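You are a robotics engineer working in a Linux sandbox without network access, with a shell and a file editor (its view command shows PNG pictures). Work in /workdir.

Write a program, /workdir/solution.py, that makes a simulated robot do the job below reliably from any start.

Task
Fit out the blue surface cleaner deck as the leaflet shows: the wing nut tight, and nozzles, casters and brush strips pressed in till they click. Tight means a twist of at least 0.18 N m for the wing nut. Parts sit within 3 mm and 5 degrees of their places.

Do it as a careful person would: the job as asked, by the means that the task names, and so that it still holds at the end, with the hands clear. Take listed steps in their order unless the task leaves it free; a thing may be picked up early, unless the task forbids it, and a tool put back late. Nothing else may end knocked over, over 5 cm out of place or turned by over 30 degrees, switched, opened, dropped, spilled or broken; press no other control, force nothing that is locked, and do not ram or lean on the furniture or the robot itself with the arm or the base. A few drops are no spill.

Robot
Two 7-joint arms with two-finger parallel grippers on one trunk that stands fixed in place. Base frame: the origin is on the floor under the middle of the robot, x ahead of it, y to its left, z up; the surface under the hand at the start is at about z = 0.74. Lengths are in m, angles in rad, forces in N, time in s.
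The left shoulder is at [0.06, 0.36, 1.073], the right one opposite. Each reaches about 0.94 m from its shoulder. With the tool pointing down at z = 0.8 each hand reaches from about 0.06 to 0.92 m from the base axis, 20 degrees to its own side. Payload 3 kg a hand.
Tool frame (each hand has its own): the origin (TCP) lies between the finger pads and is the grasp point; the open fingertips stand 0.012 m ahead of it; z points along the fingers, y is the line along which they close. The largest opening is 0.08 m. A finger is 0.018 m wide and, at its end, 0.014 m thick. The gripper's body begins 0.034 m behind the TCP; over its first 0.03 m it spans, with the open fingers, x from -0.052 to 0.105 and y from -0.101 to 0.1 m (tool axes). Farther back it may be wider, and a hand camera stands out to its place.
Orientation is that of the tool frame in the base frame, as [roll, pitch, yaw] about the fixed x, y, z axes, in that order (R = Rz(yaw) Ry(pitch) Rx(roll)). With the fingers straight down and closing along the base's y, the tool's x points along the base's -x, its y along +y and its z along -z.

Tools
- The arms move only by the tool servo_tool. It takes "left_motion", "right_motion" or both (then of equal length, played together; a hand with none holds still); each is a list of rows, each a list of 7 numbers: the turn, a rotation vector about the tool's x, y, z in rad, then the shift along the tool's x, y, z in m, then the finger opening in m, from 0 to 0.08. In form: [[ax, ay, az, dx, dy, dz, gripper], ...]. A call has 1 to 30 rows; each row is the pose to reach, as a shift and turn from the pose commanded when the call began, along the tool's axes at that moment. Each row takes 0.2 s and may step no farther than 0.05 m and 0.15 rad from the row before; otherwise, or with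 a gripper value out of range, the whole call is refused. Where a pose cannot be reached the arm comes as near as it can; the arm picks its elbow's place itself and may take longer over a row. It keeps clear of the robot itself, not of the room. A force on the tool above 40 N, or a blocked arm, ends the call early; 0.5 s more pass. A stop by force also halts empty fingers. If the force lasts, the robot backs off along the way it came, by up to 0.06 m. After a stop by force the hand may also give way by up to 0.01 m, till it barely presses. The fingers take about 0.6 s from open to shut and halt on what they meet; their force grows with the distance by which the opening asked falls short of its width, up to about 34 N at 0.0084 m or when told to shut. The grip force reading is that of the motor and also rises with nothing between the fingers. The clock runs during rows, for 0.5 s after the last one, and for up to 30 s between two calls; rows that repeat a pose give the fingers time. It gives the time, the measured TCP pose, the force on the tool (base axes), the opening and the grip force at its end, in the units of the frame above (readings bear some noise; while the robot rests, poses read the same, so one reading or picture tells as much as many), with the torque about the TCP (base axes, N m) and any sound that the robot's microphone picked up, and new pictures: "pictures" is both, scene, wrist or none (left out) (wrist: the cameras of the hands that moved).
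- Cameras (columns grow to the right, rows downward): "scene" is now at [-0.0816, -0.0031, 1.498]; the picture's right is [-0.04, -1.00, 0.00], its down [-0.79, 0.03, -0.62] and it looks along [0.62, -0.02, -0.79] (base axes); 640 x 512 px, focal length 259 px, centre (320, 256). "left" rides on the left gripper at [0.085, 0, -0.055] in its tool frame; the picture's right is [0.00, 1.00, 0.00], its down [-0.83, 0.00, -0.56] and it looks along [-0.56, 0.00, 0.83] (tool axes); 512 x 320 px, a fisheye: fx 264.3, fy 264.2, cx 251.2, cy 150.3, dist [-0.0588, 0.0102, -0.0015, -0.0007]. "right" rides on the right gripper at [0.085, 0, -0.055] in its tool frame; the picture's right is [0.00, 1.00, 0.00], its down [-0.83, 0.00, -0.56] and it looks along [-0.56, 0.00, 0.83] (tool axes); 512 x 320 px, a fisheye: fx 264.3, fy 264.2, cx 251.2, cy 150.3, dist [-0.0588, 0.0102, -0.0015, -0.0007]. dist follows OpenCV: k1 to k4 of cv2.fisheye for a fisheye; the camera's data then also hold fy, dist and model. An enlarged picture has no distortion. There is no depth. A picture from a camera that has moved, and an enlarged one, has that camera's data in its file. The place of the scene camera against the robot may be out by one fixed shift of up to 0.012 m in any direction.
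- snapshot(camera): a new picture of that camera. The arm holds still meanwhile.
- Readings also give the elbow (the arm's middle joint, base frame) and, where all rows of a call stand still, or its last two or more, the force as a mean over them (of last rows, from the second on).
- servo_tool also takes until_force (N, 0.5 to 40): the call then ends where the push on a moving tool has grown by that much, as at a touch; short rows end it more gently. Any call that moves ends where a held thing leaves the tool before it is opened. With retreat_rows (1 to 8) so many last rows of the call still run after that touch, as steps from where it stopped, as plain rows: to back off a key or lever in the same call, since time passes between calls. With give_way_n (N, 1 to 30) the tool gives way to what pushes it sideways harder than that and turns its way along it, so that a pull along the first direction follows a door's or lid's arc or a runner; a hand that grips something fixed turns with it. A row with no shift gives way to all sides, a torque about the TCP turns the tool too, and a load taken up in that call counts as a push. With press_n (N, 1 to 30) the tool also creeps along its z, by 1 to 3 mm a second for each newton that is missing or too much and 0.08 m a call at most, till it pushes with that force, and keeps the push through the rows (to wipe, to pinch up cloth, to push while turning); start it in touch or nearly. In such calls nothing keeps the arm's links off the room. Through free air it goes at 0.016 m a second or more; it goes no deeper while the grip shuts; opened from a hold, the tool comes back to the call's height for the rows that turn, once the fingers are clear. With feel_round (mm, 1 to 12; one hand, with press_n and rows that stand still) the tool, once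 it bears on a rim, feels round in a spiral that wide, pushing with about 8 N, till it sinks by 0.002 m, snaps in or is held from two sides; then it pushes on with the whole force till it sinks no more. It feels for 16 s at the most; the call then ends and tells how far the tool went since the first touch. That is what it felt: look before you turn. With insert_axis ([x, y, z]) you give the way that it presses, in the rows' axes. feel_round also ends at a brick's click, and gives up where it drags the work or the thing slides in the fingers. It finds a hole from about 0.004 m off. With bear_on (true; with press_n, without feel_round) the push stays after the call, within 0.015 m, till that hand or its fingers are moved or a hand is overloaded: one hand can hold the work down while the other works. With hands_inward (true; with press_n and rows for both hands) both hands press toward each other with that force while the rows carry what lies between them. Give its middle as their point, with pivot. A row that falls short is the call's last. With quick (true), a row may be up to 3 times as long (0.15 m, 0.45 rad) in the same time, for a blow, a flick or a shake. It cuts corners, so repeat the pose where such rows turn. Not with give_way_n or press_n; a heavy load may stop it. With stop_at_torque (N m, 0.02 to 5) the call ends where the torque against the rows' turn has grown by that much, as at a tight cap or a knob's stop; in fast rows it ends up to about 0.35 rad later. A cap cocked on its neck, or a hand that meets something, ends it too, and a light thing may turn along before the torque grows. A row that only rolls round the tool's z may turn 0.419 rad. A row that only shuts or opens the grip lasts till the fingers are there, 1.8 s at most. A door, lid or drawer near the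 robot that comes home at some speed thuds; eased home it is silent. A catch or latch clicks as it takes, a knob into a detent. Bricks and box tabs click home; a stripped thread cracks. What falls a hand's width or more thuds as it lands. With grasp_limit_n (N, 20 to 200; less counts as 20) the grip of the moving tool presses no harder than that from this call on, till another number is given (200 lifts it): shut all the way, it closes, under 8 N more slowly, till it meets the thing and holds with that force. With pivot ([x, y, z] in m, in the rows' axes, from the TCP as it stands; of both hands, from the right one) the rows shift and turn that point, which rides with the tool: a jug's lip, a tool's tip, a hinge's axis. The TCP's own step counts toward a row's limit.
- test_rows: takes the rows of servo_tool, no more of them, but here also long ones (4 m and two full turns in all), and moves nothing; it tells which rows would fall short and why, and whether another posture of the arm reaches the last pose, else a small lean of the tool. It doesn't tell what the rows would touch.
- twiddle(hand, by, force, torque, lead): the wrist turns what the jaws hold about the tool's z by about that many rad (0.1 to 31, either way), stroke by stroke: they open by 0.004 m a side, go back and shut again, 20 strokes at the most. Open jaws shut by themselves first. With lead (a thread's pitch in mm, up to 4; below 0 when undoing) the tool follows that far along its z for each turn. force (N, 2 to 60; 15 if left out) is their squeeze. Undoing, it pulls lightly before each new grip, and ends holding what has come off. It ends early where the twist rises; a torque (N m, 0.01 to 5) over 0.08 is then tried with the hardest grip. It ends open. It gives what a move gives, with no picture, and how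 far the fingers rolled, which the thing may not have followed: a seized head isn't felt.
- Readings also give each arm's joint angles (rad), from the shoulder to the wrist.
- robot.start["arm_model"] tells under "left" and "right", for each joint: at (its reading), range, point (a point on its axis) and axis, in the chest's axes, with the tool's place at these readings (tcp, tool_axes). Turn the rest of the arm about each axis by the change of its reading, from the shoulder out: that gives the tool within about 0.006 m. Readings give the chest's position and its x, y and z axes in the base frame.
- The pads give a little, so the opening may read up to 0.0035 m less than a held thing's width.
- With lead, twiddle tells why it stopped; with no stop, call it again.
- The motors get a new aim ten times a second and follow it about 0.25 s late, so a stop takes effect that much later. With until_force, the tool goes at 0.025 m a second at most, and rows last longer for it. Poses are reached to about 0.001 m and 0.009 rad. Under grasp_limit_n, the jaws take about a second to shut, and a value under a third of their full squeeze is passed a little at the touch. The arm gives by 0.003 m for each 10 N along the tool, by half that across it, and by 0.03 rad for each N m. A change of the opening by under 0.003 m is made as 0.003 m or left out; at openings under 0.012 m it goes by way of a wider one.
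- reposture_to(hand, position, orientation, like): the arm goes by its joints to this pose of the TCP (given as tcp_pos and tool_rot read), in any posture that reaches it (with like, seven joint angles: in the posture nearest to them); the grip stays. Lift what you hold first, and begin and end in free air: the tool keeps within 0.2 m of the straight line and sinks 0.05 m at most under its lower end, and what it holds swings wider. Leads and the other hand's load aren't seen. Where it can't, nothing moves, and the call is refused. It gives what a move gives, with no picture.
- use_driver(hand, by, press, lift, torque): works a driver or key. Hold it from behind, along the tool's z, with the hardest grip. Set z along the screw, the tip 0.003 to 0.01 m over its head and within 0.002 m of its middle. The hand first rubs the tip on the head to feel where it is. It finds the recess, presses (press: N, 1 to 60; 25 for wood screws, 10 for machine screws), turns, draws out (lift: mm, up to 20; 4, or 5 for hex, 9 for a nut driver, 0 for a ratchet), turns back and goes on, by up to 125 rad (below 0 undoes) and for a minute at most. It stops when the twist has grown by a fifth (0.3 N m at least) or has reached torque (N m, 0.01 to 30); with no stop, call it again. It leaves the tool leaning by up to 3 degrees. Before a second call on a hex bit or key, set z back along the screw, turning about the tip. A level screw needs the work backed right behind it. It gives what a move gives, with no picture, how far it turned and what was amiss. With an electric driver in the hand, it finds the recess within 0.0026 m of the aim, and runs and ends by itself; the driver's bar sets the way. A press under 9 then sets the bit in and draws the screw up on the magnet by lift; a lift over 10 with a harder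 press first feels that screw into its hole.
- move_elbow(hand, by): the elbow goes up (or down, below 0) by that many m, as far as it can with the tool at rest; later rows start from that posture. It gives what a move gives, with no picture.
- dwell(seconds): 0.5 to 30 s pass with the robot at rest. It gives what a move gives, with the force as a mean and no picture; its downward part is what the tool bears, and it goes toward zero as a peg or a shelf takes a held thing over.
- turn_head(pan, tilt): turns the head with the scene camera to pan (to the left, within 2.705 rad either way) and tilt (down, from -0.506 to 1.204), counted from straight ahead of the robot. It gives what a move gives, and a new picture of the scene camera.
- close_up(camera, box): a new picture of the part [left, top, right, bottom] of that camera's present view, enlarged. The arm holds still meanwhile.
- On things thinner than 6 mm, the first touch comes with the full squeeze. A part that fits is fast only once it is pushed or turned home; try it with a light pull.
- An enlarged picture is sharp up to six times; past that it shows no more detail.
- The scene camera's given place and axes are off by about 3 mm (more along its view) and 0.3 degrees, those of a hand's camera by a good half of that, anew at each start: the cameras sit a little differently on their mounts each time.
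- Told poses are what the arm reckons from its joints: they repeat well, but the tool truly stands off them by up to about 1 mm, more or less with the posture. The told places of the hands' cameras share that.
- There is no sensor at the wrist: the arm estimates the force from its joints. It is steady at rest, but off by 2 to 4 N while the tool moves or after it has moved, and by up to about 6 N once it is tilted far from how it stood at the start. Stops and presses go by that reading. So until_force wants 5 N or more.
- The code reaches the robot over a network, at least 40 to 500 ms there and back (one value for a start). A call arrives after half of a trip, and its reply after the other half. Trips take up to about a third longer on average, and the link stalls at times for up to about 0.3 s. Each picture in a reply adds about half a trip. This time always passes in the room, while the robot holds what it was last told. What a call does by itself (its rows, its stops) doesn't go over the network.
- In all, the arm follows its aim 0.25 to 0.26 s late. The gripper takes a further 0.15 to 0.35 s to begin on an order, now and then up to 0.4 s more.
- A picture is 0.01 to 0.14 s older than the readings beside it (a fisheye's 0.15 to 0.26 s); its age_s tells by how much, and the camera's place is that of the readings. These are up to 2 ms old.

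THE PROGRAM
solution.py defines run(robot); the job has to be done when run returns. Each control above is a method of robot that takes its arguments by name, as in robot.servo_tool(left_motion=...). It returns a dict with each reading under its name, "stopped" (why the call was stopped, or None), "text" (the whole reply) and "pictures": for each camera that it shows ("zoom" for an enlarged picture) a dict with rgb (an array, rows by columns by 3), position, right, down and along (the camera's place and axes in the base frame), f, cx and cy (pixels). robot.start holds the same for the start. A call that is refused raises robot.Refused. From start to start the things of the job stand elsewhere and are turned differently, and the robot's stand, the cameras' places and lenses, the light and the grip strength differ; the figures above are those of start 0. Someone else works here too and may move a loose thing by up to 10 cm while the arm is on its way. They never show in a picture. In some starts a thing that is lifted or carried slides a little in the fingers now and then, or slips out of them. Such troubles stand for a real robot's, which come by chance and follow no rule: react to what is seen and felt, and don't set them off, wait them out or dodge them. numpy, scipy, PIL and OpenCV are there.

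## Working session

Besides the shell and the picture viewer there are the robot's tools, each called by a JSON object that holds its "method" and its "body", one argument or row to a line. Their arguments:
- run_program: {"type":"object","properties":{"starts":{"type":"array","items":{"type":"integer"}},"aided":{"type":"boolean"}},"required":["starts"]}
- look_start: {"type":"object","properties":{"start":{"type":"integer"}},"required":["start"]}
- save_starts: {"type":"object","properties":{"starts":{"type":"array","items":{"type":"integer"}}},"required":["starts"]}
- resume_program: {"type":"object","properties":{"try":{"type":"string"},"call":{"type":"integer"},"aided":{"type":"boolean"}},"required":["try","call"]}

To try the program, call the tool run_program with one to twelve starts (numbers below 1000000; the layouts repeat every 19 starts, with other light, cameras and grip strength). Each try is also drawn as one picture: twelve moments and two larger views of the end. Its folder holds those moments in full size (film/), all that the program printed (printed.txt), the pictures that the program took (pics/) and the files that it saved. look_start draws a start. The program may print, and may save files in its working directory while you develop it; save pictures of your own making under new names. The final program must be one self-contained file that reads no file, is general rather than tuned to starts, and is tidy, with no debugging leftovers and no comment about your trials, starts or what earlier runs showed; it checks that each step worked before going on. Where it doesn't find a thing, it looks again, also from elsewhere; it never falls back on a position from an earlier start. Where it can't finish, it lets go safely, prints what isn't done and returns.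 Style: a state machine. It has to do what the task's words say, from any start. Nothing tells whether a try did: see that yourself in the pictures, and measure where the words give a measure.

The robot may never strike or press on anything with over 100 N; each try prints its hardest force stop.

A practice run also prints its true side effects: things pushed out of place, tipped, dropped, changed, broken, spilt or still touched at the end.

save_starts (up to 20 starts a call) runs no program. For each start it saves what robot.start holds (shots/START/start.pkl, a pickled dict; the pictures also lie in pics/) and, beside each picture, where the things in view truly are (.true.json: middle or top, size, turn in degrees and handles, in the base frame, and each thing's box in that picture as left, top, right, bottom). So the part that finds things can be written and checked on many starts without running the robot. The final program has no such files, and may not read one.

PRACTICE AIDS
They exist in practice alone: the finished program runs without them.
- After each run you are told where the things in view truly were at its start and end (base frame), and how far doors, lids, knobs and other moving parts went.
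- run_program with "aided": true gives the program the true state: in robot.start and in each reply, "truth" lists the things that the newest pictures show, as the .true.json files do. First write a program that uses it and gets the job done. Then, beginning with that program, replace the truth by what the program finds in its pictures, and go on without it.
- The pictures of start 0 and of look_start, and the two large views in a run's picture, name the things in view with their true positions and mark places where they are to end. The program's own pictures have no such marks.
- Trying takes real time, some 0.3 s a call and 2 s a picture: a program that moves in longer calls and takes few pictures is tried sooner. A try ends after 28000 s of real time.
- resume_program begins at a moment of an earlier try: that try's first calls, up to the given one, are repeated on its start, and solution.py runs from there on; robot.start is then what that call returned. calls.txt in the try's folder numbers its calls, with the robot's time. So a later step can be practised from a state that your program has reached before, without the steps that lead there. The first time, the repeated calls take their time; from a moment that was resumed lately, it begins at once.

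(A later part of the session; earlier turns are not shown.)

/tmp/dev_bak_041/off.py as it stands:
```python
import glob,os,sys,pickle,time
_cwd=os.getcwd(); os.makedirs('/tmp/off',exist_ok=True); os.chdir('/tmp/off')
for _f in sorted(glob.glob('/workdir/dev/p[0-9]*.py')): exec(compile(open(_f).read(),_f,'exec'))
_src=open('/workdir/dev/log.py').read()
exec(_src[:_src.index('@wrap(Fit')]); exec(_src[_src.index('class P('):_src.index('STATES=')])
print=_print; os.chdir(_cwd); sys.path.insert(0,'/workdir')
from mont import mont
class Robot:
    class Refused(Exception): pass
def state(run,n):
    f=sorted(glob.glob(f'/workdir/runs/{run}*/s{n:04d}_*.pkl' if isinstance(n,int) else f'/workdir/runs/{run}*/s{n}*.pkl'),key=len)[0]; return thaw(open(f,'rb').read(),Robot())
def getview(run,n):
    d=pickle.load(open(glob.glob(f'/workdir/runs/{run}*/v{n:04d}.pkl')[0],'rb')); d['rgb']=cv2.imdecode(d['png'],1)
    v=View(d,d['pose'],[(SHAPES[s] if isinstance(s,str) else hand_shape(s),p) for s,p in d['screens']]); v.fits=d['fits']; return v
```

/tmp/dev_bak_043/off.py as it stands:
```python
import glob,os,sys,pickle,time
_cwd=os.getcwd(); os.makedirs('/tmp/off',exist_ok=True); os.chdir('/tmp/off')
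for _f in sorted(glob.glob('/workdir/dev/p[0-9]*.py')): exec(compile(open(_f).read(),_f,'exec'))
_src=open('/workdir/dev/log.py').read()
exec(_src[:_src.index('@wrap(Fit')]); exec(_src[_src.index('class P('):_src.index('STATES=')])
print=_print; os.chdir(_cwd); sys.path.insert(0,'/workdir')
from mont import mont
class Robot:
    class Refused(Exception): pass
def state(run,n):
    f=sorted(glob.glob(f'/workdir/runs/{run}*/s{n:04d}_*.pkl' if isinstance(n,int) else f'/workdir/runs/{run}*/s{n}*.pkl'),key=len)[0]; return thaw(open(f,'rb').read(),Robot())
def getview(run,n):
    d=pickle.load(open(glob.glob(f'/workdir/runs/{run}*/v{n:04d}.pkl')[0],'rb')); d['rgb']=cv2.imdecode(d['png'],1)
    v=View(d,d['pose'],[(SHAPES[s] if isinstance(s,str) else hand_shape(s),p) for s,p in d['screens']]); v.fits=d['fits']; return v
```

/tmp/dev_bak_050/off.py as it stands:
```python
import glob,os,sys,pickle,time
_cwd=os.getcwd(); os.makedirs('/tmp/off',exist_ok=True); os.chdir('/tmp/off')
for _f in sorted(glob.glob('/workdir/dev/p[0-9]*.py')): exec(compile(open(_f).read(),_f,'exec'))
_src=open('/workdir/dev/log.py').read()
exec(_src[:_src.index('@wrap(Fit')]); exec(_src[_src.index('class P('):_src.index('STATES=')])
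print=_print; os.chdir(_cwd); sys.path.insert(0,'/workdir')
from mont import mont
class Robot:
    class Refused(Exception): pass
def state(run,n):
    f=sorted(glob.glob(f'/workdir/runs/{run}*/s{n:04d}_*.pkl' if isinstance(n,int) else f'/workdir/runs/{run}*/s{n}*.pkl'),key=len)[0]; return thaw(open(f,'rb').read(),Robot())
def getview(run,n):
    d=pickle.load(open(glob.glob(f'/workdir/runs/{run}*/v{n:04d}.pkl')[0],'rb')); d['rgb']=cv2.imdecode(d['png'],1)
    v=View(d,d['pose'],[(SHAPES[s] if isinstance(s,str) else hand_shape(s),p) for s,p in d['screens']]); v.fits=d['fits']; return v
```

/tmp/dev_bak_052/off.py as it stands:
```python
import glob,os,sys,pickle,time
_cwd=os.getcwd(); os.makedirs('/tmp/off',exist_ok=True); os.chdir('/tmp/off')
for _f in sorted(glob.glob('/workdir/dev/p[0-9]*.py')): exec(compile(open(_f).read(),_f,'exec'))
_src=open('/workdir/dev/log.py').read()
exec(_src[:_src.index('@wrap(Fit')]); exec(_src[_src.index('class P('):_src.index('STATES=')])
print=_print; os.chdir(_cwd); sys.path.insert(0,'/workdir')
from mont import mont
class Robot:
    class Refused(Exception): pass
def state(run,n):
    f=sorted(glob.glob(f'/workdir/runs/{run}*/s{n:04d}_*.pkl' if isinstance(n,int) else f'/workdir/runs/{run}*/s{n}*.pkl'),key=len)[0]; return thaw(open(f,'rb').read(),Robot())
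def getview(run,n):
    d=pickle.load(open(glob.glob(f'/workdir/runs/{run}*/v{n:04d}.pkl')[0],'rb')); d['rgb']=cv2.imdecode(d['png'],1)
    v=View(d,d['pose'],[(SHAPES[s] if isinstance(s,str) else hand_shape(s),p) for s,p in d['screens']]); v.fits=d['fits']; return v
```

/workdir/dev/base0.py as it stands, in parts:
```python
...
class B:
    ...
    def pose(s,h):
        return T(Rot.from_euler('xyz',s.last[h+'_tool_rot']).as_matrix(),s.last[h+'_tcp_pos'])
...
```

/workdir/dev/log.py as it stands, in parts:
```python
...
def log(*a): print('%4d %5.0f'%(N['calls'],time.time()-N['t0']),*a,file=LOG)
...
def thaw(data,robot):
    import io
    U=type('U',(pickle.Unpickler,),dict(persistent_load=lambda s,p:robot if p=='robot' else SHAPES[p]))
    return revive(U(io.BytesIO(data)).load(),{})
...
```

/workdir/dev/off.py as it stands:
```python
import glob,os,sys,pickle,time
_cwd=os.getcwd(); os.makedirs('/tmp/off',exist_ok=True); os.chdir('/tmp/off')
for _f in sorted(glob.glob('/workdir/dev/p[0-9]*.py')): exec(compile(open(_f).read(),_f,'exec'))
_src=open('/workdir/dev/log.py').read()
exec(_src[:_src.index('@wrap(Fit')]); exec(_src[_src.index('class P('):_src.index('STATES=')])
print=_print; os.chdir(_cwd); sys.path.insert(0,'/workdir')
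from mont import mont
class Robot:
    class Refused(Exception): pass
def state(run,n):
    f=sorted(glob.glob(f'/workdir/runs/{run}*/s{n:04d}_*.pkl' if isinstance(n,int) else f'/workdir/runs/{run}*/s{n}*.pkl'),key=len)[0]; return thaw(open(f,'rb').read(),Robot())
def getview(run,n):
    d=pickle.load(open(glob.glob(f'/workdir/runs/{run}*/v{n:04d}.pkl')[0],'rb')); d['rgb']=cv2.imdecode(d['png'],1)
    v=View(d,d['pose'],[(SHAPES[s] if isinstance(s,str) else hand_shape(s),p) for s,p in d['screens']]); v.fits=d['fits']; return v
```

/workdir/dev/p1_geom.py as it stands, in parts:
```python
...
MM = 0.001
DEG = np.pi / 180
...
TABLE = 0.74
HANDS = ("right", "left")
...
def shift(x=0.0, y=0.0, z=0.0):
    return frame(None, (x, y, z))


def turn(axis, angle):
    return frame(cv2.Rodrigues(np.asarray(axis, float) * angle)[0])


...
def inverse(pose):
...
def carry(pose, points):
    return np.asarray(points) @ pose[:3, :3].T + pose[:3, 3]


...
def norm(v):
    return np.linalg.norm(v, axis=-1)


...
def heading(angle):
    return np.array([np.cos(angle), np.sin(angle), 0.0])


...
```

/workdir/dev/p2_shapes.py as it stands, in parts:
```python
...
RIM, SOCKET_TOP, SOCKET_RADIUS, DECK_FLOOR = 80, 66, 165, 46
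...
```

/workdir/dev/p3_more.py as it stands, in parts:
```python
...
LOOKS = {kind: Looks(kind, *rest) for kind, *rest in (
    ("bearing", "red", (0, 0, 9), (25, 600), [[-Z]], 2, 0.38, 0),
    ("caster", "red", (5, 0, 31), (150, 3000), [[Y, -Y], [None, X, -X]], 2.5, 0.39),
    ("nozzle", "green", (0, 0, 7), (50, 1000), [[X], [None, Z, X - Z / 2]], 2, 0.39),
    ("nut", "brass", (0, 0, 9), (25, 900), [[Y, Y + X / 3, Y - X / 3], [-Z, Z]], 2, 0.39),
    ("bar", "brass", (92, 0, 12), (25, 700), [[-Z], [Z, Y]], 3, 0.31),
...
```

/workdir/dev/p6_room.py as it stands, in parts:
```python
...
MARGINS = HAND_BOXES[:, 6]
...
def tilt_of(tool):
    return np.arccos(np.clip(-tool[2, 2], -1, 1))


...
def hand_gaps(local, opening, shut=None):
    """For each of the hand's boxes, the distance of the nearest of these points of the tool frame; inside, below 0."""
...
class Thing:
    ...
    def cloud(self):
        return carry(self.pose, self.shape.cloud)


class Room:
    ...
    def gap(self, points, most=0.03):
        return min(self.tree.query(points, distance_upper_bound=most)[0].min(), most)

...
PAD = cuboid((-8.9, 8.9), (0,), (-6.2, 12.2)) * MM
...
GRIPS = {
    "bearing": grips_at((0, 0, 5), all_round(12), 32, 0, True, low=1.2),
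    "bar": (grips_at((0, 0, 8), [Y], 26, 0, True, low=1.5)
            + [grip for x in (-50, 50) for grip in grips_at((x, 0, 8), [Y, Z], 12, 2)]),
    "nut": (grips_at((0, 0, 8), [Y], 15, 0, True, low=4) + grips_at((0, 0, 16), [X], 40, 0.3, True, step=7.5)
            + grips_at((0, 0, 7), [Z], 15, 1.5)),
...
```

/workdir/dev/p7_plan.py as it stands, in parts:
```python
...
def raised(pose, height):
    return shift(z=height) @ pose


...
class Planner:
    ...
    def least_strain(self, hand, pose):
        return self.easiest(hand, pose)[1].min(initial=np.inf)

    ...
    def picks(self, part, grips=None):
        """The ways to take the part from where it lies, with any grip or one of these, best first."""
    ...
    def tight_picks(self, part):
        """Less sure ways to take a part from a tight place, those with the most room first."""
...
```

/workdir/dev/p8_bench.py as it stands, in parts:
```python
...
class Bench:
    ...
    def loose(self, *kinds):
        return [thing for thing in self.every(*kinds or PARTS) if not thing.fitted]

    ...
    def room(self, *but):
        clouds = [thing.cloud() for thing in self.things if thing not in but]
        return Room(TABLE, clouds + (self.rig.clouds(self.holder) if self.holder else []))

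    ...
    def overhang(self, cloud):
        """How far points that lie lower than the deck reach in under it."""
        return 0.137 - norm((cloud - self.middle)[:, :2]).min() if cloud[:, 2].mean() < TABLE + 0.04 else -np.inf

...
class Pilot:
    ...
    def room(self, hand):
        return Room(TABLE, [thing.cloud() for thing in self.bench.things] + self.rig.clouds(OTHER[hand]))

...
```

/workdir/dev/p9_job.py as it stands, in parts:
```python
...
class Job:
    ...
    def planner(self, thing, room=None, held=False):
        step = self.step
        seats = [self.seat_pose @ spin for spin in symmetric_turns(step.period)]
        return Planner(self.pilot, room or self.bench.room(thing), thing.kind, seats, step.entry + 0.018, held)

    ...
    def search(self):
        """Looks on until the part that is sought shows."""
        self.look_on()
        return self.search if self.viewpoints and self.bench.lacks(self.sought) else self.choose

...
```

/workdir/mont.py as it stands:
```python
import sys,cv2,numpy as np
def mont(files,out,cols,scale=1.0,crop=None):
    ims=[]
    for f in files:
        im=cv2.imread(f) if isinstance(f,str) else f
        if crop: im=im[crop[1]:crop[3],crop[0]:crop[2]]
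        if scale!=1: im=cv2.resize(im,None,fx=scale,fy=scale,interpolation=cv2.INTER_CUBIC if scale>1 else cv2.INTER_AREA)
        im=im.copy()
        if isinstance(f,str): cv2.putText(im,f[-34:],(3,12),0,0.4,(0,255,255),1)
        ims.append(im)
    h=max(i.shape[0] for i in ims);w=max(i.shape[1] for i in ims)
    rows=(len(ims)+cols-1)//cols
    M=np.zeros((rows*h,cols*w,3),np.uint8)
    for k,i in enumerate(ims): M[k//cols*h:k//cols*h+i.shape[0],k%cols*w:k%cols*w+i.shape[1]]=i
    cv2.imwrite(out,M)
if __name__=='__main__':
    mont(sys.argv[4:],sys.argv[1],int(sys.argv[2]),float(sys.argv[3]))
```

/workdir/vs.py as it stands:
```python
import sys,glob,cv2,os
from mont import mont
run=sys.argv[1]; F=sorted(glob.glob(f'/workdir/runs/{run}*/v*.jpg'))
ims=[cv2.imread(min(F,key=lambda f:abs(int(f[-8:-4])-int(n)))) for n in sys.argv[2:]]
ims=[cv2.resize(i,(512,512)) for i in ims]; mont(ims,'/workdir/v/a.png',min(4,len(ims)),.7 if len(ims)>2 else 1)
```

```bash
cd /workdir; cat dev/p6_room.py dev/p7_plan.py; grep "+  nut" runs/053_start34/log.txt
```

```text
# ---------------------------------------------------------------- keeping clear of things

# Boxes in the tool frame, in mm: x from, to; y from, to; z from, to; the margin to keep.  The hand is the
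# same on both sides of y = 0.  The first three are a finger, whose y counts from the face of its pad.
HAND_BOXES = MM * np.array([(-9, 9, 0, 14.5, -6.2, 12.2, 0.9), (-10, 10, 0, 21, -15, -6, 1.5),
                            (-10.5, 10.5, 0, 26.5, -35, -15, 1.5), (-21, 21, 0, 101, -110, -34, 4),
                            (-32, 32, 0, 101, -110, -70, 5), (-53, -20, 0, 17, -100, -44, 5),
                            (76, 99, 0, 13, -85, -50, 5), (95, 112, 0, 13, -85, -60, 5),
                            (20, 90, 0, 13, -100, -72, 5), (-62, 62, 0, 62, -155, -107, 8),
                            (-48, 48, 0, 48, -250, -107, 8)])
MARGINS = HAND_BOXES[:, 6]
LINK_RADIUS = 0.075


def tilt_of(tool):
    return np.arccos(np.clip(-tool[2, 2], -1, 1))


def hand_boxes(opening, shut=None):
    """Low and high corners of the hand's boxes; the fingers fill their way from opening to shut."""
    low, high = HAND_BOXES[:, 0:6:2].copy(), HAND_BOXES[:, 1:6:2].copy()
    low[:3, 1] += (opening if shut is None else shut) / 2
    high[:3, 1] += opening / 2
    return low, high


def hand_corners(opening):
    low, high = hand_boxes(opening)
    picks = cuboid((0, 1), (0, 1), (0, 1))
    corners = low[:, None] + picks * (high - low)[:, None]
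    return np.concatenate([corners, corners * [1, -1, 1]], axis=1)


@functools.lru_cache(maxsize=64)
def hand_cloud(opening_mm):
    """Points on the hand's surface, in the tool frame."""
    clouds = []
    for k, (low, high) in enumerate(zip(*hand_boxes(opening_mm * MM))):
        counts = ((high - low) / (3 * MM if k < 3 else 9 * MM)).astype(int) + 2
        grid = cuboid(*(np.linspace(a, b, n) for a, b, n in zip(low, high, counts)))
        clouds.append(grid[np.any((grid == low) | (grid == high), axis=1)])
    cloud = np.concatenate(clouds)
    return np.concatenate([cloud, cloud * [1, -1, 1]])


def hand_gaps(local, opening, shut=None):
    """For each of the hand's boxes, the distance of the nearest of these points of the tool frame; inside, below 0."""
    local = local[(np.abs(local[:, 0] - 0.025) < 0.11) & (np.abs(local[:, 1]) < 0.125) & (local[:, 2] < 0.035)]
    if not len(local):
        return np.full(len(HAND_BOXES), 0.03)
    local = np.column_stack([local[:, 0], np.abs(local[:, 1]), local[:, 2]]).T.astype(np.float32)
    low, high = (corner.astype(np.float32)[..., None] for corner in hand_boxes(opening, shut))
    low[3:, 1] = -1
    beyond = np.maximum(low - local, local - high)
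    outside = np.maximum(beyond, 0)
    return (np.sqrt(np.sum(outside * outside, axis=1)) + np.minimum(beyond.max(axis=1), 0)).min(axis=1)


def hand_shape(opening):
    """The fingers as they hide things from a camera."""
    outline = [(0, 12.2), (13, 12.2), (15, -6), (26.5, -24), (26.5, -36), (0, -36)]
    fingers = [[(x, side * (y + opening / MM / 2), z) for x in (-9.6, 9.6) for y, z in outline] for side in (-1, 1)]
    body = cuboid((-21, 21), (-101, 101), (-110, -35))
    return Screen([Solid(corners) for corners in fingers + [body]])


def link_points(arm, joints):
    """Middles of balls that cover an arm from its shoulder to its wrist."""
    points = arm.chain(joints)[0][..., [1, 2, 3, 5, 6], :]
    shares = np.array([0.25, 0.5, 0.75, 1.0])[:, None, None]
    between = points[..., None, :-1, :] * (1 - shares) + points[..., None, 1:, :] * shares
    return between.reshape(*points.shape[:-2], -1, 3)


class Thing:
    def __init__(self, kind, pose):
        self.kind, self.shape, self.pose, self.fitted = kind, SHAPES[kind], pose, False

    @property
    def centre(self):
        return carry(self.pose, self.shape.centre)

    def cloud(self):
        return carry(self.pose, self.shape.cloud)


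class Room:
    """What a hand, its load and its arm have to keep clear of."""

    def __init__(self, table, clouds):
        self.table = table
        self.cloud = np.concatenate([np.empty((0, 3)), *clouds])
        self.tree, self.columns = cKDTree(self.cloud), self.cloud.T.astype(np.float32)

    def hand_room(self, tool, opening, shut=None):
        """The least distance between the hand and anything, less the margins."""
        lowest = (hand_corners(opening) @ tool[2, :3]).min(axis=1) + tool[2, 3] - self.table
        back = inverse(tool).astype(np.float32)
        gaps = hand_gaps((back[:3, :3] @ self.columns + back[:3, 3:]).T, opening, shut)
        return (np.minimum(gaps, lowest + 2 * MM * (np.arange(len(gaps)) == 0)) - MARGINS).min()

    def gap(self, points, most=0.03):
        return min(self.tree.query(points, distance_upper_bound=most)[0].min(), most)

    def arm_clear(self, arm, joints):
        balls = link_points(arm, joints)
        near = self.tree.query(balls, distance_upper_bound=LINK_RADIUS)[0] < LINK_RADIUS
        return ~(near | (balls[..., 2] < self.table + LINK_RADIUS + 0.01)).any(axis=-1)


# ---------------------------------------------------------------- ways to hold the parts

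PAD = cuboid((-8.9, 8.9), (0,), (-6.2, 12.2)) * MM


class Grip:
    """The tool's pose in a part's frame.  Only a fitting grip may put the part in its place.

    A grip that leans has its pads aslant by that angle, until the part tips as they shut on it.
    """

    def __init__(self, pose, spot, width, cost, fitting, lean=0.0):
        self.pose, self.spot, self.width, self.cost, self.fitting, self.lean = pose, spot, width, cost, fitting, lean

    def moved_to(self, pose):
        return Grip(pose, self.spot, self.width, self.cost, self.fitting, self.lean)

    def leaning(self, angle):
        """The grip with the hand's back leant outward by that angle from a strip's curve."""
        pose = turn_about(self.spot, (angle - self.lean) * unit(np.cross(Z, self.spot))) @ self.pose
        return Grip(pose, self.spot, self.width, self.cost + 4 * (angle - self.lean), False, angle)

    @property
    def awkwardness(self):
        """What speaks against fitting the part with this grip."""
        return self.cost + 2 * (tilt_of(self.pose) / (30 * DEG)) ** 2


def grips_at(spot, closings, width, cost, fitting=False, low=-99, high=99, step=15):
    """Grips that close on the spot along these lines, from all sides, with the pads between low and high in z."""
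    grips = []
    for closing in closings:
        first = -Z if abs(closing[2]) < 0.9 else X
        first = unit(first - closing * (first @ closing))
        for pitch in np.arange(0, 360, step) * DEG:
            along = spins(closing, pitch) @ first
            for across in (closing, -closing):
                rot = np.column_stack([np.cross(across, along), across, along])
                heights = PAD @ rot[2] / MM
                tcp = np.array([*spot[:2], np.clip(spot[2], low - heights.min(), high - heights.max())])
                grips.append(Grip(frame(rot, tcp * MM), np.array(spot) * MM, width * MM, cost,
                                  fitting and along[2] < -0.65))
    return grips


def all_round(count):
    return [heading(k * np.pi / count) for k in range(count)]


def strip_end(grip):
    """The end of a strip that lies on the hand camera's side, in the strip's frame."""
    return STRIP_RADIUS * MM * heading(np.sign(grip.pose[1, 0]) * STRIP_HALF) + 8 * MM * Z


def strip_grips(angle):
    """A strip is fitted from near its middle, with one of its ends in the hand camera's view."""
    way = heading(angle * DEG)
    grips = [grip for low, cost in ((16, 0), (25, 0.6))
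             for grip in grips_at(way * STRIP_RADIUS + (low + 4) * Z, [way], 8, cost + abs(angle) / 22, abs(angle) == 11, low)]
    for grip in grips:
        x, _, z = carry(inverse(grip.pose), strip_end(grip)) / MM - [85, 0, -55]
        grip.fitting &= bool(x < -0.15 * z)
    grips += [grip.leaning(lean * DEG) for grip in grips for lean in (15, 28) if tilt_of(grip.pose) < 20 * DEG]
    return grips + grips_at(way * STRIP_RADIUS + 18 * Z, [Z], 37, 2 + abs(angle) / 20)


GRIPS = {
    "bearing": grips_at((0, 0, 5), all_round(12), 32, 0, True, low=1.2),
    "bar": (grips_at((0, 0, 8), [Y], 26, 0, True, low=1.5)
            + [grip for x in (-50, 50) for grip in grips_at((x, 0, 8), [Y, Z], 12, 2)]),
    "nut": (grips_at((0, 0, 8), [Y], 15, 0, True, low=4) + grips_at((0, 0, 16), [X], 40, 0.3, True, step=7.5)
            + grips_at((0, 0, 7), [Z], 15, 1.5)),
    "nozzle": (grips_at((0, 0, 7), all_round(6), 21.2, 0, True, low=2)
               + grips_at((0, 0, -7), all_round(6), 9, 0, high=-1.5) + grips_at((0, 0, 0.7), [Z], 27.5, 1.5)),
    "caster": (grips_at((0, 0, 27), [Y], 23.4, 0, True) + grips_at((5, 0, 29), [X], 36, 0.7, True)
               + grips_at((0, 0, -10), all_round(6), 10, 0, high=-1.5) + grips_at((2, 0, 14.5), [Z], 65, 2)
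               + [grip for angle in (-45, -22, 22) for grip in grips_at((5, 0, 29), [spins(Y, angle * DEG) @ X], 36, 1.5)]),
    "strip": [grip for angle in (0, -11, 11, -22, 22, -33, 33) for grip in strip_grips(angle)],
    "deck": (grips_at((0, 0, 70), [Y], 8.4, 0, low=62, step=360)
             + grips_at((0, 0, 83), all_round(2), 6, 20, low=78.2, step=360)),
}


# ---------------------------------------------------------------- planning

HOVER = 0.06


def backed(tool, distance):
    return tool @ shift(z=-distance)


def raised(pose, height):
    return shift(z=height) @ pose


class Visit:
    """A hand at a part: its grip, its pose there, and the pose and posture from which it comes."""

    def __init__(self, hand, grip, tool, opening, hover, joints, cost):
        self.hand, self.grip, self.tool, self.opening = hand, grip, tool, opening
        self.hover, self.joints, self.cost = hover, joints, cost

    @property
    def part(self):
        return self.tool @ inverse(self.grip.pose)


class Handover:
    def __init__(self, giver, taker, cost):
        self.giver, self.taker, self.cost = giver, taker, cost


class Planner:
    """Finds how one part gets to its seat.  The seats are the poses that count as its place.

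    Plans keep some room in reserve, which may be used up once the part is held.
    """

    def __init__(self, pilot, room, kind, seats, rise, held):
        self.arms, self.failed, self.middle = pilot.rig.arms, pilot.failed, pilot.meeting_point()
        self.room, self.kind, self.seats, self.rise = room, kind, seats, rise
        self.hands = [hand for hand in HANDS if hand != pilot.bench.holder]
        self.shape, self.postures, self.settings = SHAPES[kind], {}, {}
        self.slack, self.margin = (2 * MM, 0.04) if held else (0, 0.14)
        fitting = [grip for grip in GRIPS[kind] if grip.fitting and self.straddles(grip, grip.width + 10 * MM)]
        self.fitting = sorted(fitting, key=lambda grip: grip.awkwardness)

    def easiest(self, hand, pose):
        """A few of the least strained postures at the pose, and their strains."""
        key = (hand, *np.round(pose[:3].ravel(), 4) + 0.0)
        if key not in self.postures:
            joints = self.arms[hand].postures(pose, self.margin)
            strain = self.arms[hand].strain(joints)
            best = np.argsort(strain)[:12:2]
            self.postures[key] = joints[best], strain[best]
        return self.postures[key]

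    def least_strain(self, hand, pose):
        return self.easiest(hand, pose)[1].min(initial=np.inf)

    def posture(self, hand, poses):
        """Strain and posture at the first pose, from which the arm can follow on through the others."""
        arm = self.arms[hand]
        joints, strain = self.easiest(hand, poses[-1])
        if not len(joints) or any(who == hand and alike(poses[0], pose) for who, pose in self.failed):
            return None
        good = self.room.arm_clear(arm, joints)
        for pose in poses[-2::-1]:
            joints, reached = arm.track(joints, pose, self.margin)
            good &= reached
        if not good.any():
            return None
        strain = np.where(good, np.maximum(strain, arm.strain(joints)), np.inf)
        return strain.min(), joints[strain.argmin()]

    def straddles(self, grip, opening):
        """Whether the pads, and nothing else of the hand, meet the part."""
        local = carry(inverse(grip.pose), self.shape.cloud)
        spot = carry(inverse(grip.pose), grip.spot)
        gaps = hand_gaps(local, opening, grip.width + 1.5 * MM)
        return abs(spot[0]) < 8 * MM and -6 * MM < spot[2] < 10 * MM and gaps[:3].min() > 0 and gaps[3:].min() > 3 * MM

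    def picks(self, part, grips=None):
        """The ways to take the part from where it lies, with any grip or one of these, best first."""
        visits, support = [], carry(part, self.shape.corners)[:, 2].min()
        for grip in GRIPS[self.kind] if grips is None else grips:
            tool = part @ grip.pose
            if tilt_of(tool) > 53 * DEG or abs(tool[2, 1]) > 0.15 or grip.lean:
                continue
            spot = carry(part, grip.spot)
            tool = turn_about(spot, rotvec_of(swing(tool[:3, 1], tool[:3, 1] * [1, 1, 0]))) @ tool
            tool = raised(tool, max(support + 1.2 * MM - carry(tool, PAD)[:, 2].min(), 0))
            grip = grip.moved_to(inverse(part) @ tool)
            for play, cost in ((16 * MM, 0), (10 * MM, 0.3), (6 * MM, 1)):
                opening = grip.width + play
                room = self.room.hand_room(tool, opening, grip.width)
                if room > 0 and self.straddles(grip, opening):
                    break
            else:
                continue
            if not all(self.room.hand_room(backed(tool, back), opening) > 0 for back in (0.015, 0.035, HOVER)):
                continue
            cost += grip.cost + (tilt_of(tool) / (45 * DEG)) ** 2
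            for hand in self.hands:
                found = self.posture(hand, [backed(tool, HOVER), tool])
                if found:
                    visits.append(Visit(hand, grip, tool, opening, backed(tool, HOVER), found[1], cost + found[0]))
        return sorted(visits, key=lambda visit: visit.cost)

    def setting(self, hand, grip, part, rise):
        """The visit that sets the part down from above at that pose, if there is room and reach."""
        tool, opening = part @ grip.pose, min(grip.width + 10 * MM, OPEN)
        key = (hand, grip.width, *np.round(tool[:3].ravel(), 4) + 0.0)
        if key not in self.settings:
            poses = [tool, raised(tool, rise / 2), raised(tool, rise), backed(tool, 0.02), backed(tool, 0.045)]
            clear = all(self.room.hand_room(pose, opening, grip.width) > -self.slack for pose in poses)
            self.settings[key] = clear and self.posture(hand, [raised(tool, rise), backed(tool, 0.045), tool])
        found = self.settings[key]
        return found and Visit(hand, grip, tool, opening, raised(tool, rise), found[1], found[0] + grip.awkwardness)

    def seating(self, hand, grip):
        """The best way to put the part in its place with this grip."""
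        if not grip.fitting:
            return None
        strains = [self.least_strain(hand, seat @ grip.pose) for seat in self.seats]
        visits = (self.setting(hand, grip, self.seats[k], self.rise) for k in np.argsort(strains) if strains[k] < np.inf)
        return next(filter(None, visits), None)

    @staticmethod
    def between_hands(giving, taking):
        """The room that two hands on one part leave each other, as one comes and the other goes."""
        room = np.inf
        for moving, still in ((taking, giving), (giving, taking)):
            cloud = carry(inverse(moving.pose) @ still.pose, hand_cloud(round(still.width / MM)))
            for back in (0, 0.012, 0.03):
                gaps = hand_gaps(cloud + back * Z, moving.width + 9 * MM, moving.width)
                room = min(room, (gaps - MARGINS).min())
                if room <= 0:
                    return room
        return room

    def meeting(self, giver, giving, taking):
        """Where in free air both arms hold the part at ease."""
        taker = OTHER[giver]
        across = unit((backed(taking.pose, 0.2) - backed(giving.pose, 0.2))[:3, 3])
        down = giving.pose[:3, 2] + taking.pose[:3, 2] + 0.01 * giving.pose[:3, 0]
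        down = unit(down - across * (down @ across))
        side = self.arms[taker].side * Y
        level = frame(np.column_stack([side, -Z, np.cross(side, -Z)]) @ np.array([across, down, np.cross(across, down)]))
        level = level @ shift(*-(giving.spot + taking.spot) / 2)
        best = None
        for roll, pitch, yaw in itertools.product((0, -25, 25), (0, -25, -50), (0, -35, 35)):
            part = shift(*self.middle) @ turn(Z, yaw * DEG) @ turn(X, roll * DEG) @ turn(Y, pitch * DEG) @ level
            give, take = part @ giving.pose, part @ taking.pose
            gives = self.posture(giver, [give, backed(give, HOVER), give])
            if not gives or (best and gives[0] >= best.cost):
                continue
            takes = self.posture(taker, [backed(take, HOVER), take])
            if not takes or (best and gives[0] + takes[0] >= best.cost):
                continue
            apart = cKDTree(link_points(self.arms[giver], gives[1])).query(link_points(self.arms[taker], takes[1]))[0]
            if apart.min() > 2.4 * LINK_RADIUS and min(self.room.hand_room(tool, OPEN) for tool in (give, take)) > 0.015:
                best = Handover(Visit(giver, giving, give, giving.width + 9 * MM, give, gives[1], 0),
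                                Visit(taker, taking, take, taking.width + 12 * MM, backed(take, HOVER), takes[1], 0),
                                gives[0] + takes[0])
                if best.cost < 0.6:
                    break
        return best

    def handover(self, hand, grip, limit=np.inf):
        """The best way to pass the part to the other hand, in a grip with which that can seat it.

        A strip that is held from its top is not passed: it is taken anew from the bench more surely.
        """
        options = []
        for taking in self.fitting if self.kind != "strip" or tilt_of(grip.pose) > 62 * DEG else ():
            if taking.awkwardness + 1.5 >= limit or (options and taking.awkwardness + 1.5 > min(options)[0]):
                break
            seating = self.seating(OTHER[hand], taking)
            room = self.between_hands(grip, taking) if seating and seating.cost + 1.5 < limit else -1
            if room > -self.slack:
                options.append((seating.cost + 1.5 + max(1 - room / (2 * MM), 0), len(options), taking))
        best = None
        for cost, _, taking in sorted(options)[:4]:
            if cost >= limit:
                break
            meeting = self.meeting(hand, grip, taking)
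            if meeting and cost + meeting.cost / 2 < limit:
                best, limit = meeting, cost + meeting.cost / 2
                best.cost = limit
        return best

    def onward(self, hand, grip, limit=np.inf):
        """What a hand that holds the part should do with it: seat it or hand it over."""
        seating = self.seating(hand, grip)
        if seating and seating.cost < limit:
            return self.handover(hand, grip, seating.cost - 1) or seating
        return self.handover(hand, grip, limit)

    def best_pick(self, picks, limit=12):
        """The pick that leads to the seat in the easiest way, with the cost of all that."""
        best = None
        for pick in picks:
            onward = pick.cost < limit and self.onward(pick.hand, pick.grip, limit - pick.cost)
            if onward:
                best, limit = pick, pick.cost + onward.cost
        return best, limit

    def tight_grip(self, part, grip, knobs):
        """The grip turned and slid by five knobs from -1 to 1 and centred on the part: its room, pose and opening."""
        cloud, spot = carry(part, self.shape.cloud), carry(part, grip.spot)
        yaw, pitch, roll = knobs[:3] * [12, 10, 8] * DEG
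        rot = (turn(Z, yaw) @ part @ grip.pose @ turn(Y, pitch) @ turn(X, roll))[:3, :3]
        tool = frame(rot, spot - rot @ [7.5 * knobs[3], 0, 2.5 + 7.5 * knobs[4]] * MM)
        tips = carry(tool, hand_corners(grip.width + 8 * MM)[0])[:, 2].min()
        tool = raised(tool, max(cloud[:, 2].min() + 1.2 * MM - tips, 0))
        local = carry(inverse(tool), cloud)
        between = local[(np.abs(local[:, 0]) < 10 * MM) & (np.abs(local[:, 2] + 11 * MM) < 24 * MM), 1]
        spot = carry(inverse(tool), spot)
        widest = grip.width + 8 * MM + 0.03 * grip.lean
        if not len(between) or np.ptp(between) > widest or abs(spot[0]) > 8 * MM or spot[2] > 10.5 * MM:
            return -1, tool, OPEN
        tool, opening = tool @ shift(y=(between.max() + between.min()) / 2), np.ptp(between) + 5 * MM
        own = hand_gaps(carry(inverse(tool), cloud), opening)[3:].min() - 2 * MM
        return min(own, *(self.room.hand_room(backed(tool, back), opening, grip.width) for back in (0, 0.02))), tool, opening

    def tight_picks(self, part):
        """Less sure ways to take a part from a tight place, those with the most room first."""
        starts, visits, chance = [], [], np.random.default_rng(0)
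        for grip in GRIPS[self.kind]:
            tool = part @ grip.pose
            if tilt_of(tool) < 55 * DEG and min(self.least_strain(hand, tool) for hand in self.hands) < 9:
                for knobs in cuboid((0,), (-0.9, 0, 0.9), (0.7,)):
                    knobs = np.append([0, 0], knobs)
                    starts.append((self.tight_grip(part, grip, knobs)[0], grip, knobs))
        for room, grip, knobs in sorted(starts, key=lambda start: -start[0])[:16]:
            for spread in np.linspace(0.8, 0.1, 60):
                trial = np.clip(knobs + spread * chance.standard_normal(5) * (chance.random(5) < 0.6), -1, 1)
                room, knobs = max((room, knobs), (self.tight_grip(part, grip, trial)[0], trial), key=lambda pair: pair[0])
            _, tool, opening = self.tight_grip(part, grip, knobs)
            if room > 0 and all(self.room.hand_room(backed(tool, back), opening) > 0 for back in (0.04, HOVER)):
                grip = Grip(inverse(part) @ tool, grip.spot, grip.width, grip.cost + 3 * abs(tool[2, 1]), False, grip.lean)
                for hand in self.hands:
                    found = self.posture(hand, [backed(tool, HOVER), tool])
                    if found:
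                        cost = found[0] + grip.cost + max(8 - 2 * room / MM, 0)
                        visits.append(Visit(hand, grip, tool, opening, backed(tool, HOVER), found[1], cost))
        return sorted(visits, key=lambda visit: visit.cost)

    def layings(self, hand, grip, rests, spots, each):
        """The ways to put the part down with much room round it, resting in one of these ways; so many at each spot."""
        for rest, least, spot in itertools.product(rests, (0.029, 0.012), spots):
            visits = []
            for yaw in np.arange(12) * 30 * DEG if tilt_of(rest @ grip.pose) < 66 * DEG else ():
                part = turn(Z, yaw) @ rest
                tips = carry(part @ grip.pose, hand_corners(grip.width + 10 * MM)[0])[:, 2].min()
                lowest = min(carry(part, self.shape.corners)[:, 2].min(), tips - MM)
                part = shift(*spot - [*carry(part, self.shape.centre)[:2], lowest]) @ part
                if self.room.gap(carry(part, self.shape.cloud[::5])) > least:
                    visits.append(self.setting(hand, grip, part, 0.05))
            yield from sorted(filter(None, visits), key=lambda visit: visit.cost)[:each]

    def useful(self, layings, directly):
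        """The first of these layings from which the part gets to its seat, if asked without changing hands."""
        grips = [grip for grip in self.fitting if any(self.seating(hand, grip) for hand in self.hands)] if directly else None
        return next((visit for visit in layings if self.best_pick(self.picks(visit.part, grips), 8)[0]), None)
  24    60    +  nut [ 0.741 -0.19   0.747] yaw 69 z [ 0. -1.  0.]
 116   363    +  nut [ 0.463 -0.409  0.747] yaw 100 z [ 0. -1. -0.]
 158   505    +  nut [ 0.486 -0.077  0.793] yaw 96 z [-0.1 -1.   0. ]
 220   732    +  nut [ 0.485 -0.076  0.793] yaw -83 z [ 0.1  1.  -0. ]
 234   821    +  nut [ 0.485 -0.076  0.792] yaw 97 z [-0.1 -1.  -0. ]
 248   905    +  nut [ 0.486 -0.075  0.793] yaw -84 z [ 0.1  1.  -0. ]
 262   993    +  nut [ 0.485 -0.076  0.793] yaw 95 z [-0. -1. -0.]
 276  1078    +  nut [ 0.485 -0.076  0.793] yaw 96 z [-0.1 -1.  -0. ]
 290  1166    +  nut [ 0.485 -0.076  0.793] yaw 96 z [-0.1 -1.   0. ]
 304  1259    +  nut [ 0.486 -0.076  0.793] yaw 96 z [-0.1 -1.  -0. ]
 318  1344    +  nut [ 0.485 -0.076  0.793] yaw 95 z [-0.1 -1.  -0. ]
 332  1433    +  nut [ 0.485 -0.076  0.794] yaw 96 z [-0.1 -1.  -0.1]
```

```bash
cd /workdir; cat > /tmp/d.py <<'E'
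exec(open('/workdir/dev/off.py').read())
j=state('053_start34','0205_make_room'); nut=j.bench.loose('nut')[0]; print(nut.pose.round(3), j.bench.middle, norm((nut.centre-j.bench.middle)[:2]), [(h,p[:3,3]) for h,p in j.pilot.failed])
P=j.planner(nut); room=P.room
def gaps(tool,opening,shut):
    back=inverse(tool).astype(np.float32); return (hand_gaps((back[:3,:3]@room.columns+back[:3,3:]).T,opening,shut)-MARGINS)/MM
for g in GRIPS['nut']:
    tool=nut.pose@g.pose
    if tilt_of(tool)<55*DEG and abs(tool[2,1])<0.3:
        tool=raised(tool,max(nut.cloud()[:,2].min()+1.2*MM-carry(tool,PAD)[:,2].min(),0))
        print('%2.0f w%2.0f'%(tilt_of(tool)/DEG,g.width/MM),tool[:3,3].round(3),tool[:2,0].round(1),gaps(tool,g.width+6*MM,g.width).round(0).astype(int),[round(float(P.least_strain(h,tool)),1) for h in HANDS]) if tilt_of(tool)<20*DEG else 0
print(j.bench.overhang(nut.cloud()))
E
python /tmp/d.py; python vs.py 053_start34 157 158
```

```text
[[-0.109 -0.009 -0.994  0.496]
 [ 0.99  -0.085 -0.108 -0.076]
 [-0.083 -0.996  0.019  0.793]
 [ 0.     0.     0.     1.   ]] [ 0.565 -0.02   0.74 ] 0.09758150461816743 [('right', array([0.504, 0.   , 0.991]))]
15 w40 [ 0.48  -0.078  0.8  ] [-1.  -0.1] [-8 -6 -6 -4 29 28 39 60 36 64 65] [0.1, 0.1]
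15 w40 [ 0.48  -0.078  0.8  ] [1.  0.1] [-8 -6 -6 -4 29  8 46 54 52 64 65] [0.1, 0.1]
 8 w40 [ 0.48  -0.078  0.8  ] [-1.  -0.1] [-8 -6 -6 -1 32 29 38 59 40 68 69] [0.0, 0.0]
 8 w40 [ 0.48  -0.078  0.8  ] [1.  0.1] [-8 -6 -6 -1 32 12 36 43 53 68 69] [0.0, 0.0]
 5 w40 [ 0.48  -0.078  0.799] [-1.  -0.1] [-8 -6 -6  0 35 30 38 59 45 72 74] [0.0, 0.0]
 5 w40 [ 0.48  -0.078  0.799] [1.  0.1] [-8 -6 -6  0 35 16 26 34 42 68 74] [0.0, 0.0]
10 w40 [ 0.48  -0.078  0.8  ] [-1.  -0.1] [-7 -6 -5  3 38 23 41 62 49 56 62] [0.0, 0.0]
10 w40 [ 0.48  -0.078  0.8  ] [1.  0.1] [-7 -6 -5  3 38 21 16 25 35 56 62] [0.0, 0.0]
17 w40 [ 0.48  -0.078  0.801] [-1.  -0.1] [-7 -6 -5  7 39 17 46 65 52 45 50] [0.0, 0.0]
17 w40 [ 0.48  -0.078  0.801] [1.  0.1] [-7 -6 -5  7 39 25  6 17 26 45 50] [0.0, 0.0]
10 w15 [ 0.489 -0.077  0.8  ] [ 0.1 -1. ] [-3 -5 -7  6 38 25 14 33 34 65 68] [0.0, 0.3]
10 w15 [ 0.489 -0.077  0.8  ] [-0.1  1. ] [-3 -5 -7  6 38  8 44 54 52 65 68] [0.0, 0.0]
 5 w15 [ 0.489 -0.077  0.799] [ 0.1 -1. ] [-3 -5 -7  8 32 23 30 45 48 66 70] [0.0, 0.3]
 5 w15 [ 0.489 -0.077  0.799] [-0.1  1. ] [-3 -5 -7  8 32 20 18 25 41 66 70] [0.5, 0.0]
20 w15 [ 0.489 -0.077  0.801] [ 0.1 -0.9] [-3 -5 -7  2 21 14 48 64 53 53 58] [0.0, 0.3]
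20 w15 [ 0.489 -0.077  0.801] [-0.1  0.9] [-3 -5 -7  2 21 25  0 -5 14 53 58] [0.7, 0.1]
-inf
```

View /workdir/v/a.png

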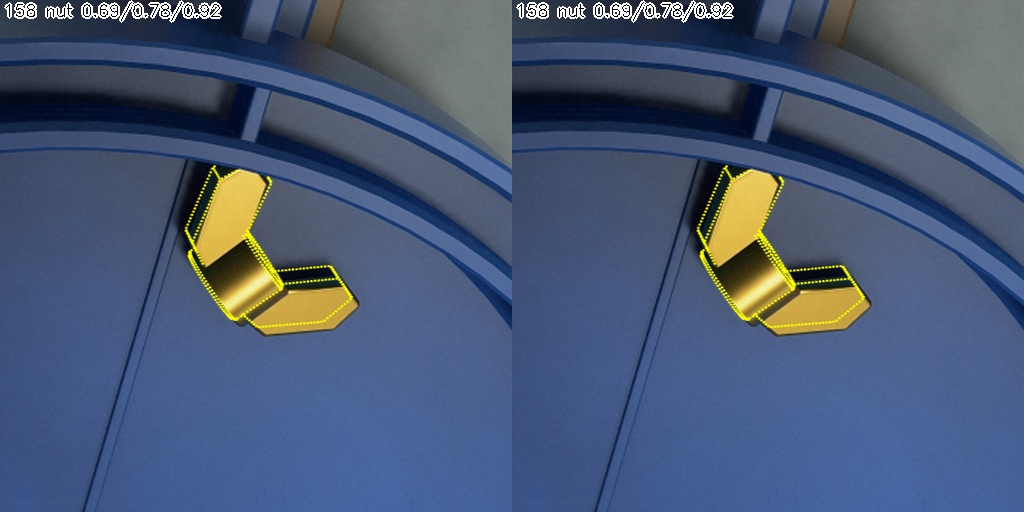

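```bash
cd /workdir; python - <<'E'
import glob,re
seen=set()
for f in sorted(glob.glob('runs/0[2-5]*/log.txt')):
    L=open(f).read().split('\n')
    for i,l in enumerate(L):
        m=re.search(r'## (\w+): the (\w+) has slipped out of the (\w+)',l)
        if m:
            pos=None
            for k in range(i-1,max(i-4,0),-1):
                p=re.search(r'(servo|repos).*?\[(0\.\d+), (-?\d\.\d+), ([\d.]+)\]',L[k])
                if p: pos=p; break
            nxt=next((re.search(r'\[.*?\]',x)[0] for x in L[i:] if '+  '+m[2] in x),'-')
            end=[x for x in L if '## not done' in x or '## all parts' in x]
            print(f[5:-8],l.split()[0],m[1],m[2],pos and (pos[1],)+tuple(round(float(x),2) for x in pos.groups()[1:]),'->',nxt,end[0].split('## ')[1][:24] if end else '?')
E
cat dev/x_drop.py dev/x_s.py
```

```text
029_start0 171 hand_over nut ('repos', 0.7, -0.23, 0.99) -> [ 0.702 -0.134  0.747] not done: nut, nozzle, n
031_start1 102 pick nut ('servo', 0.32, -0.48, 0.81) -> [ 0.324 -0.47   0.747] not done: nut, nozzle, n
031_start7 63 seat bearing ('repos', 0.46, -0.02, 0.98) -> [ 0.467 -0.022  0.791] not done: bearing, bar, 
032_start0 58 seat bearing ('repos', 0.51, -0.07, 0.98) -> [ 0.516 -0.072  0.791] not done: bearing, bar, 
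032_start11 81 seat bar ('servo', 0.65, -0.38, 0.89) -> [ 0.651 -0.381  0.753] not done: strip, strip, 
032_start11 501 lay_down caster ('repos', 0.59, -0.42, 1.0) -> [ 0.581 -0.42   0.752] not done: strip, strip, 
047_start3 290 lower_deck deck ('servo', 0.56, -0.12, 0.84) -> - not done: nut, nozzle, c
047_start3 306 lower_deck deck ('servo', 0.56, -0.12, 0.89) -> - not done: nut, nozzle, c
047_start3 358 lower_deck deck ('servo', 0.56, -0.12, 0.85) -> - not done: nut, nozzle, c
047_start3 373 lower_deck deck ('servo', 0.56, -0.12, 0.85) -> - not done: nut, nozzle, c
048_start3 554 lower_deck deck ('servo', 0.57, -0.12, 0.85) -> - ?
048_start3 575 lower_deck deck ('servo', 0.57, -0.12, 0.88) -> - ?
048_start3 606 lower_deck deck ('servo', 0.56, -0.12, 0.84) -> - ?
048_start3 622 lower_deck deck ('servo', 0.57, -0.12, 0.87) -> - ?
048_start3 655 lower_deck deck ('servo', 0.57, -0.12, 0.85) -> - ?
050_start44 104 hand_over nut ('servo', 0.49, -0.22, 0.91) -> [ 0.544 -0.25   0.748] all parts are fitted
050_start44 657 seat strip ('servo', 0.6, 0.21, 0.98) -> [0.655 0.335 0.763] all parts are fitted
051_start22 295 pick caster ('servo', 0.48, -0.59, 0.81) -> [ 0.493 -0.572  0.754] all parts are fitted
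052_start31 350 lay_down nozzle ('servo', 0.67, 0.15, 0.82) -> [0.702 0.217 0.751] not done: nozzle, nozzle
052_start32 370 pick caster ('servo', 0.45, -0.32, 0.81) -> [ 0.449 -0.321  0.752] all parts are fitted
052_start32 444 hand_over caster ('servo', 0.51, -0.36, 0.98) -> [ 0.523 -0.355  0.753] all parts are fitted
053_start33 63 seat bearing ('servo', 0.33, -0.22, 0.92) -> - not done: bearing, bar, 
053_start34 137 hand_over nut ('repos', 0.5, 0.0, 0.98) -> [ 0.486 -0.077  0.793] not done: nut, nozzle, n
# drops each next part over the deck and hunts for it
def exp(s):
    rig=s.rig; rng=np.random.default_rng(SEED); deck=s.bench.deck.pose[:3,3]
    for kind in KINDS:
        s.step=next(x for x in s.steps if x.kind==kind); s.pilot.failed=[]
        things=[t for t in s.bench.loose(kind) if norm((t.centre-deck)[:2])>.2 and not hasattr(t,'dropped')]
        opts=[(p,t) for t in things for p in Planner(s.pilot,s.bench.room(t),kind,[],0,False).picks(t.pose)[:1]]
        if not opts: continue
        s.visit,s.thing=min(opts,key=lambda o:o[0].cost); s.aside=False
        try: s.pick()
        except Setback as e: print(e); continue
        h=s.hand; at=deck+rng.uniform(.04,.14)*heading(rng.uniform(0,7))+.24*Z
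        for k in range(50):
            T=shift(*at)@turn(Z,rng.uniform(0,7))@turn(Y,rng.uniform(-.4,.4))@DOWN; J=rig.arms[h].postures(T)
            if len(J) and rig.arms[h].strain(J).min()<.5: break
        s.pilot.travel(h,T,J[rig.arms[h].strain(J).argmin()]); del rig.loads[h]; rig.stay(h,3,opening=OPEN)
        log('DROP',kind,at); n=len(s.bench.things); P(open('h%04d.pkl'%N['calls'],'wb')).dump(s)
        s.hunt(kind,at*[1,1,0]+(TABLE+.05)*Z); flush()
        for t in s.bench.things[n:]: t.dropped=1
def run2(robot):
    N['calls'],name,data=RESUME; job=thaw(zlib.decompress(base64.b64decode(data)),robot); exp(job)
SEED=1; KINDS=['nozzle','nozzle','caster','caster','caster','nut','strip','strip','bearing']
```

```bash
cd /workdir; cat > dev/feas4.py <<'E'
exec(open('/workdir/dev/off.py').read())
def cases(kind,n,run='053_start35'):
    fs=sorted(glob.glob(f'/workdir/runs/{run}/s*_next_step*.pkl')); k={'bearing':0,'nut':2,'nozzle':4,'caster':6}[kind]
    j=thaw(open(fs[k],'rb').read(),Robot()); j.step=next(s for s in j.steps if not s.thing); assert j.step.kind==kind; j.pilot.failed=[]
    t=j.bench.loose(kind)[0]; rng=np.random.default_rng(1); R=LOOKS[kind].rests[0]; mid=j.bench.middle
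    while n:
        p=turn(Z,rng.uniform(0,7))@R[rng.integers(len(R))]; p=shift(*mid+[0,0,DECK_FLOOR*MM]-carry(p,t.shape.centre)*[1,1,0])@p
        d=heading(rng.uniform(0,7)); want=min(rng.uniform(.05,.16),.119); r=0
        while norm((carry(shift(*r*d)@p,t.shape.cloud)-mid)[:,:2]).max()<want: r+=.0005
        t.pose=shift(*r*d)@p; room=j.bench.room(t); c=t.cloud()
        if room.gap(c[c[:,2]>TABLE+.052][norm((c[c[:,2]>TABLE+.052]-mid)[:,:2])<.11])<.002: continue
        n-=1; yield j,t,want
if __name__=='__main__':
  for kind in sys.argv[1:]:
    out=[]
    for j,t,want in cases(kind,30):
        P=j.planner(t); out.append('p' if P.picks(t.pose) else 't' if P.tight_picks(t.pose) else 'd' if hasattr(P,'drags') and P.drags(t.pose) else '-')
    print(kind,''.join(out),flush=True)
E
(python dev/feas4.py bearing nut & python dev/feas4.py nozzle caster; wait)
```

```text
bearing ppppppttptttpttttttptptptttptp
nozzle ptptpt-t-tt-p--pt-tptp-pppp-pt
caster tt-tpptpptppppttt-pt-pttttpptpTraceback (most recent call last):
  File "/workdir/dev/feas4.py", line 16, in <module>
    for j,t,want in cases(kind,30):
                    ~~~~~^^^^^^^^^
  File "/workdir/dev/feas4.py", line 4, in cases
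    j=thaw(open(fs[k],'rb').read(),Robot()); j.step=next(s for s in j.steps if not s.thing); assert j.step.kind==kind; j.pilot.failed=[]
                                                                                                    ^^^^^^^^^^^^^^^^^
AssertionError
```

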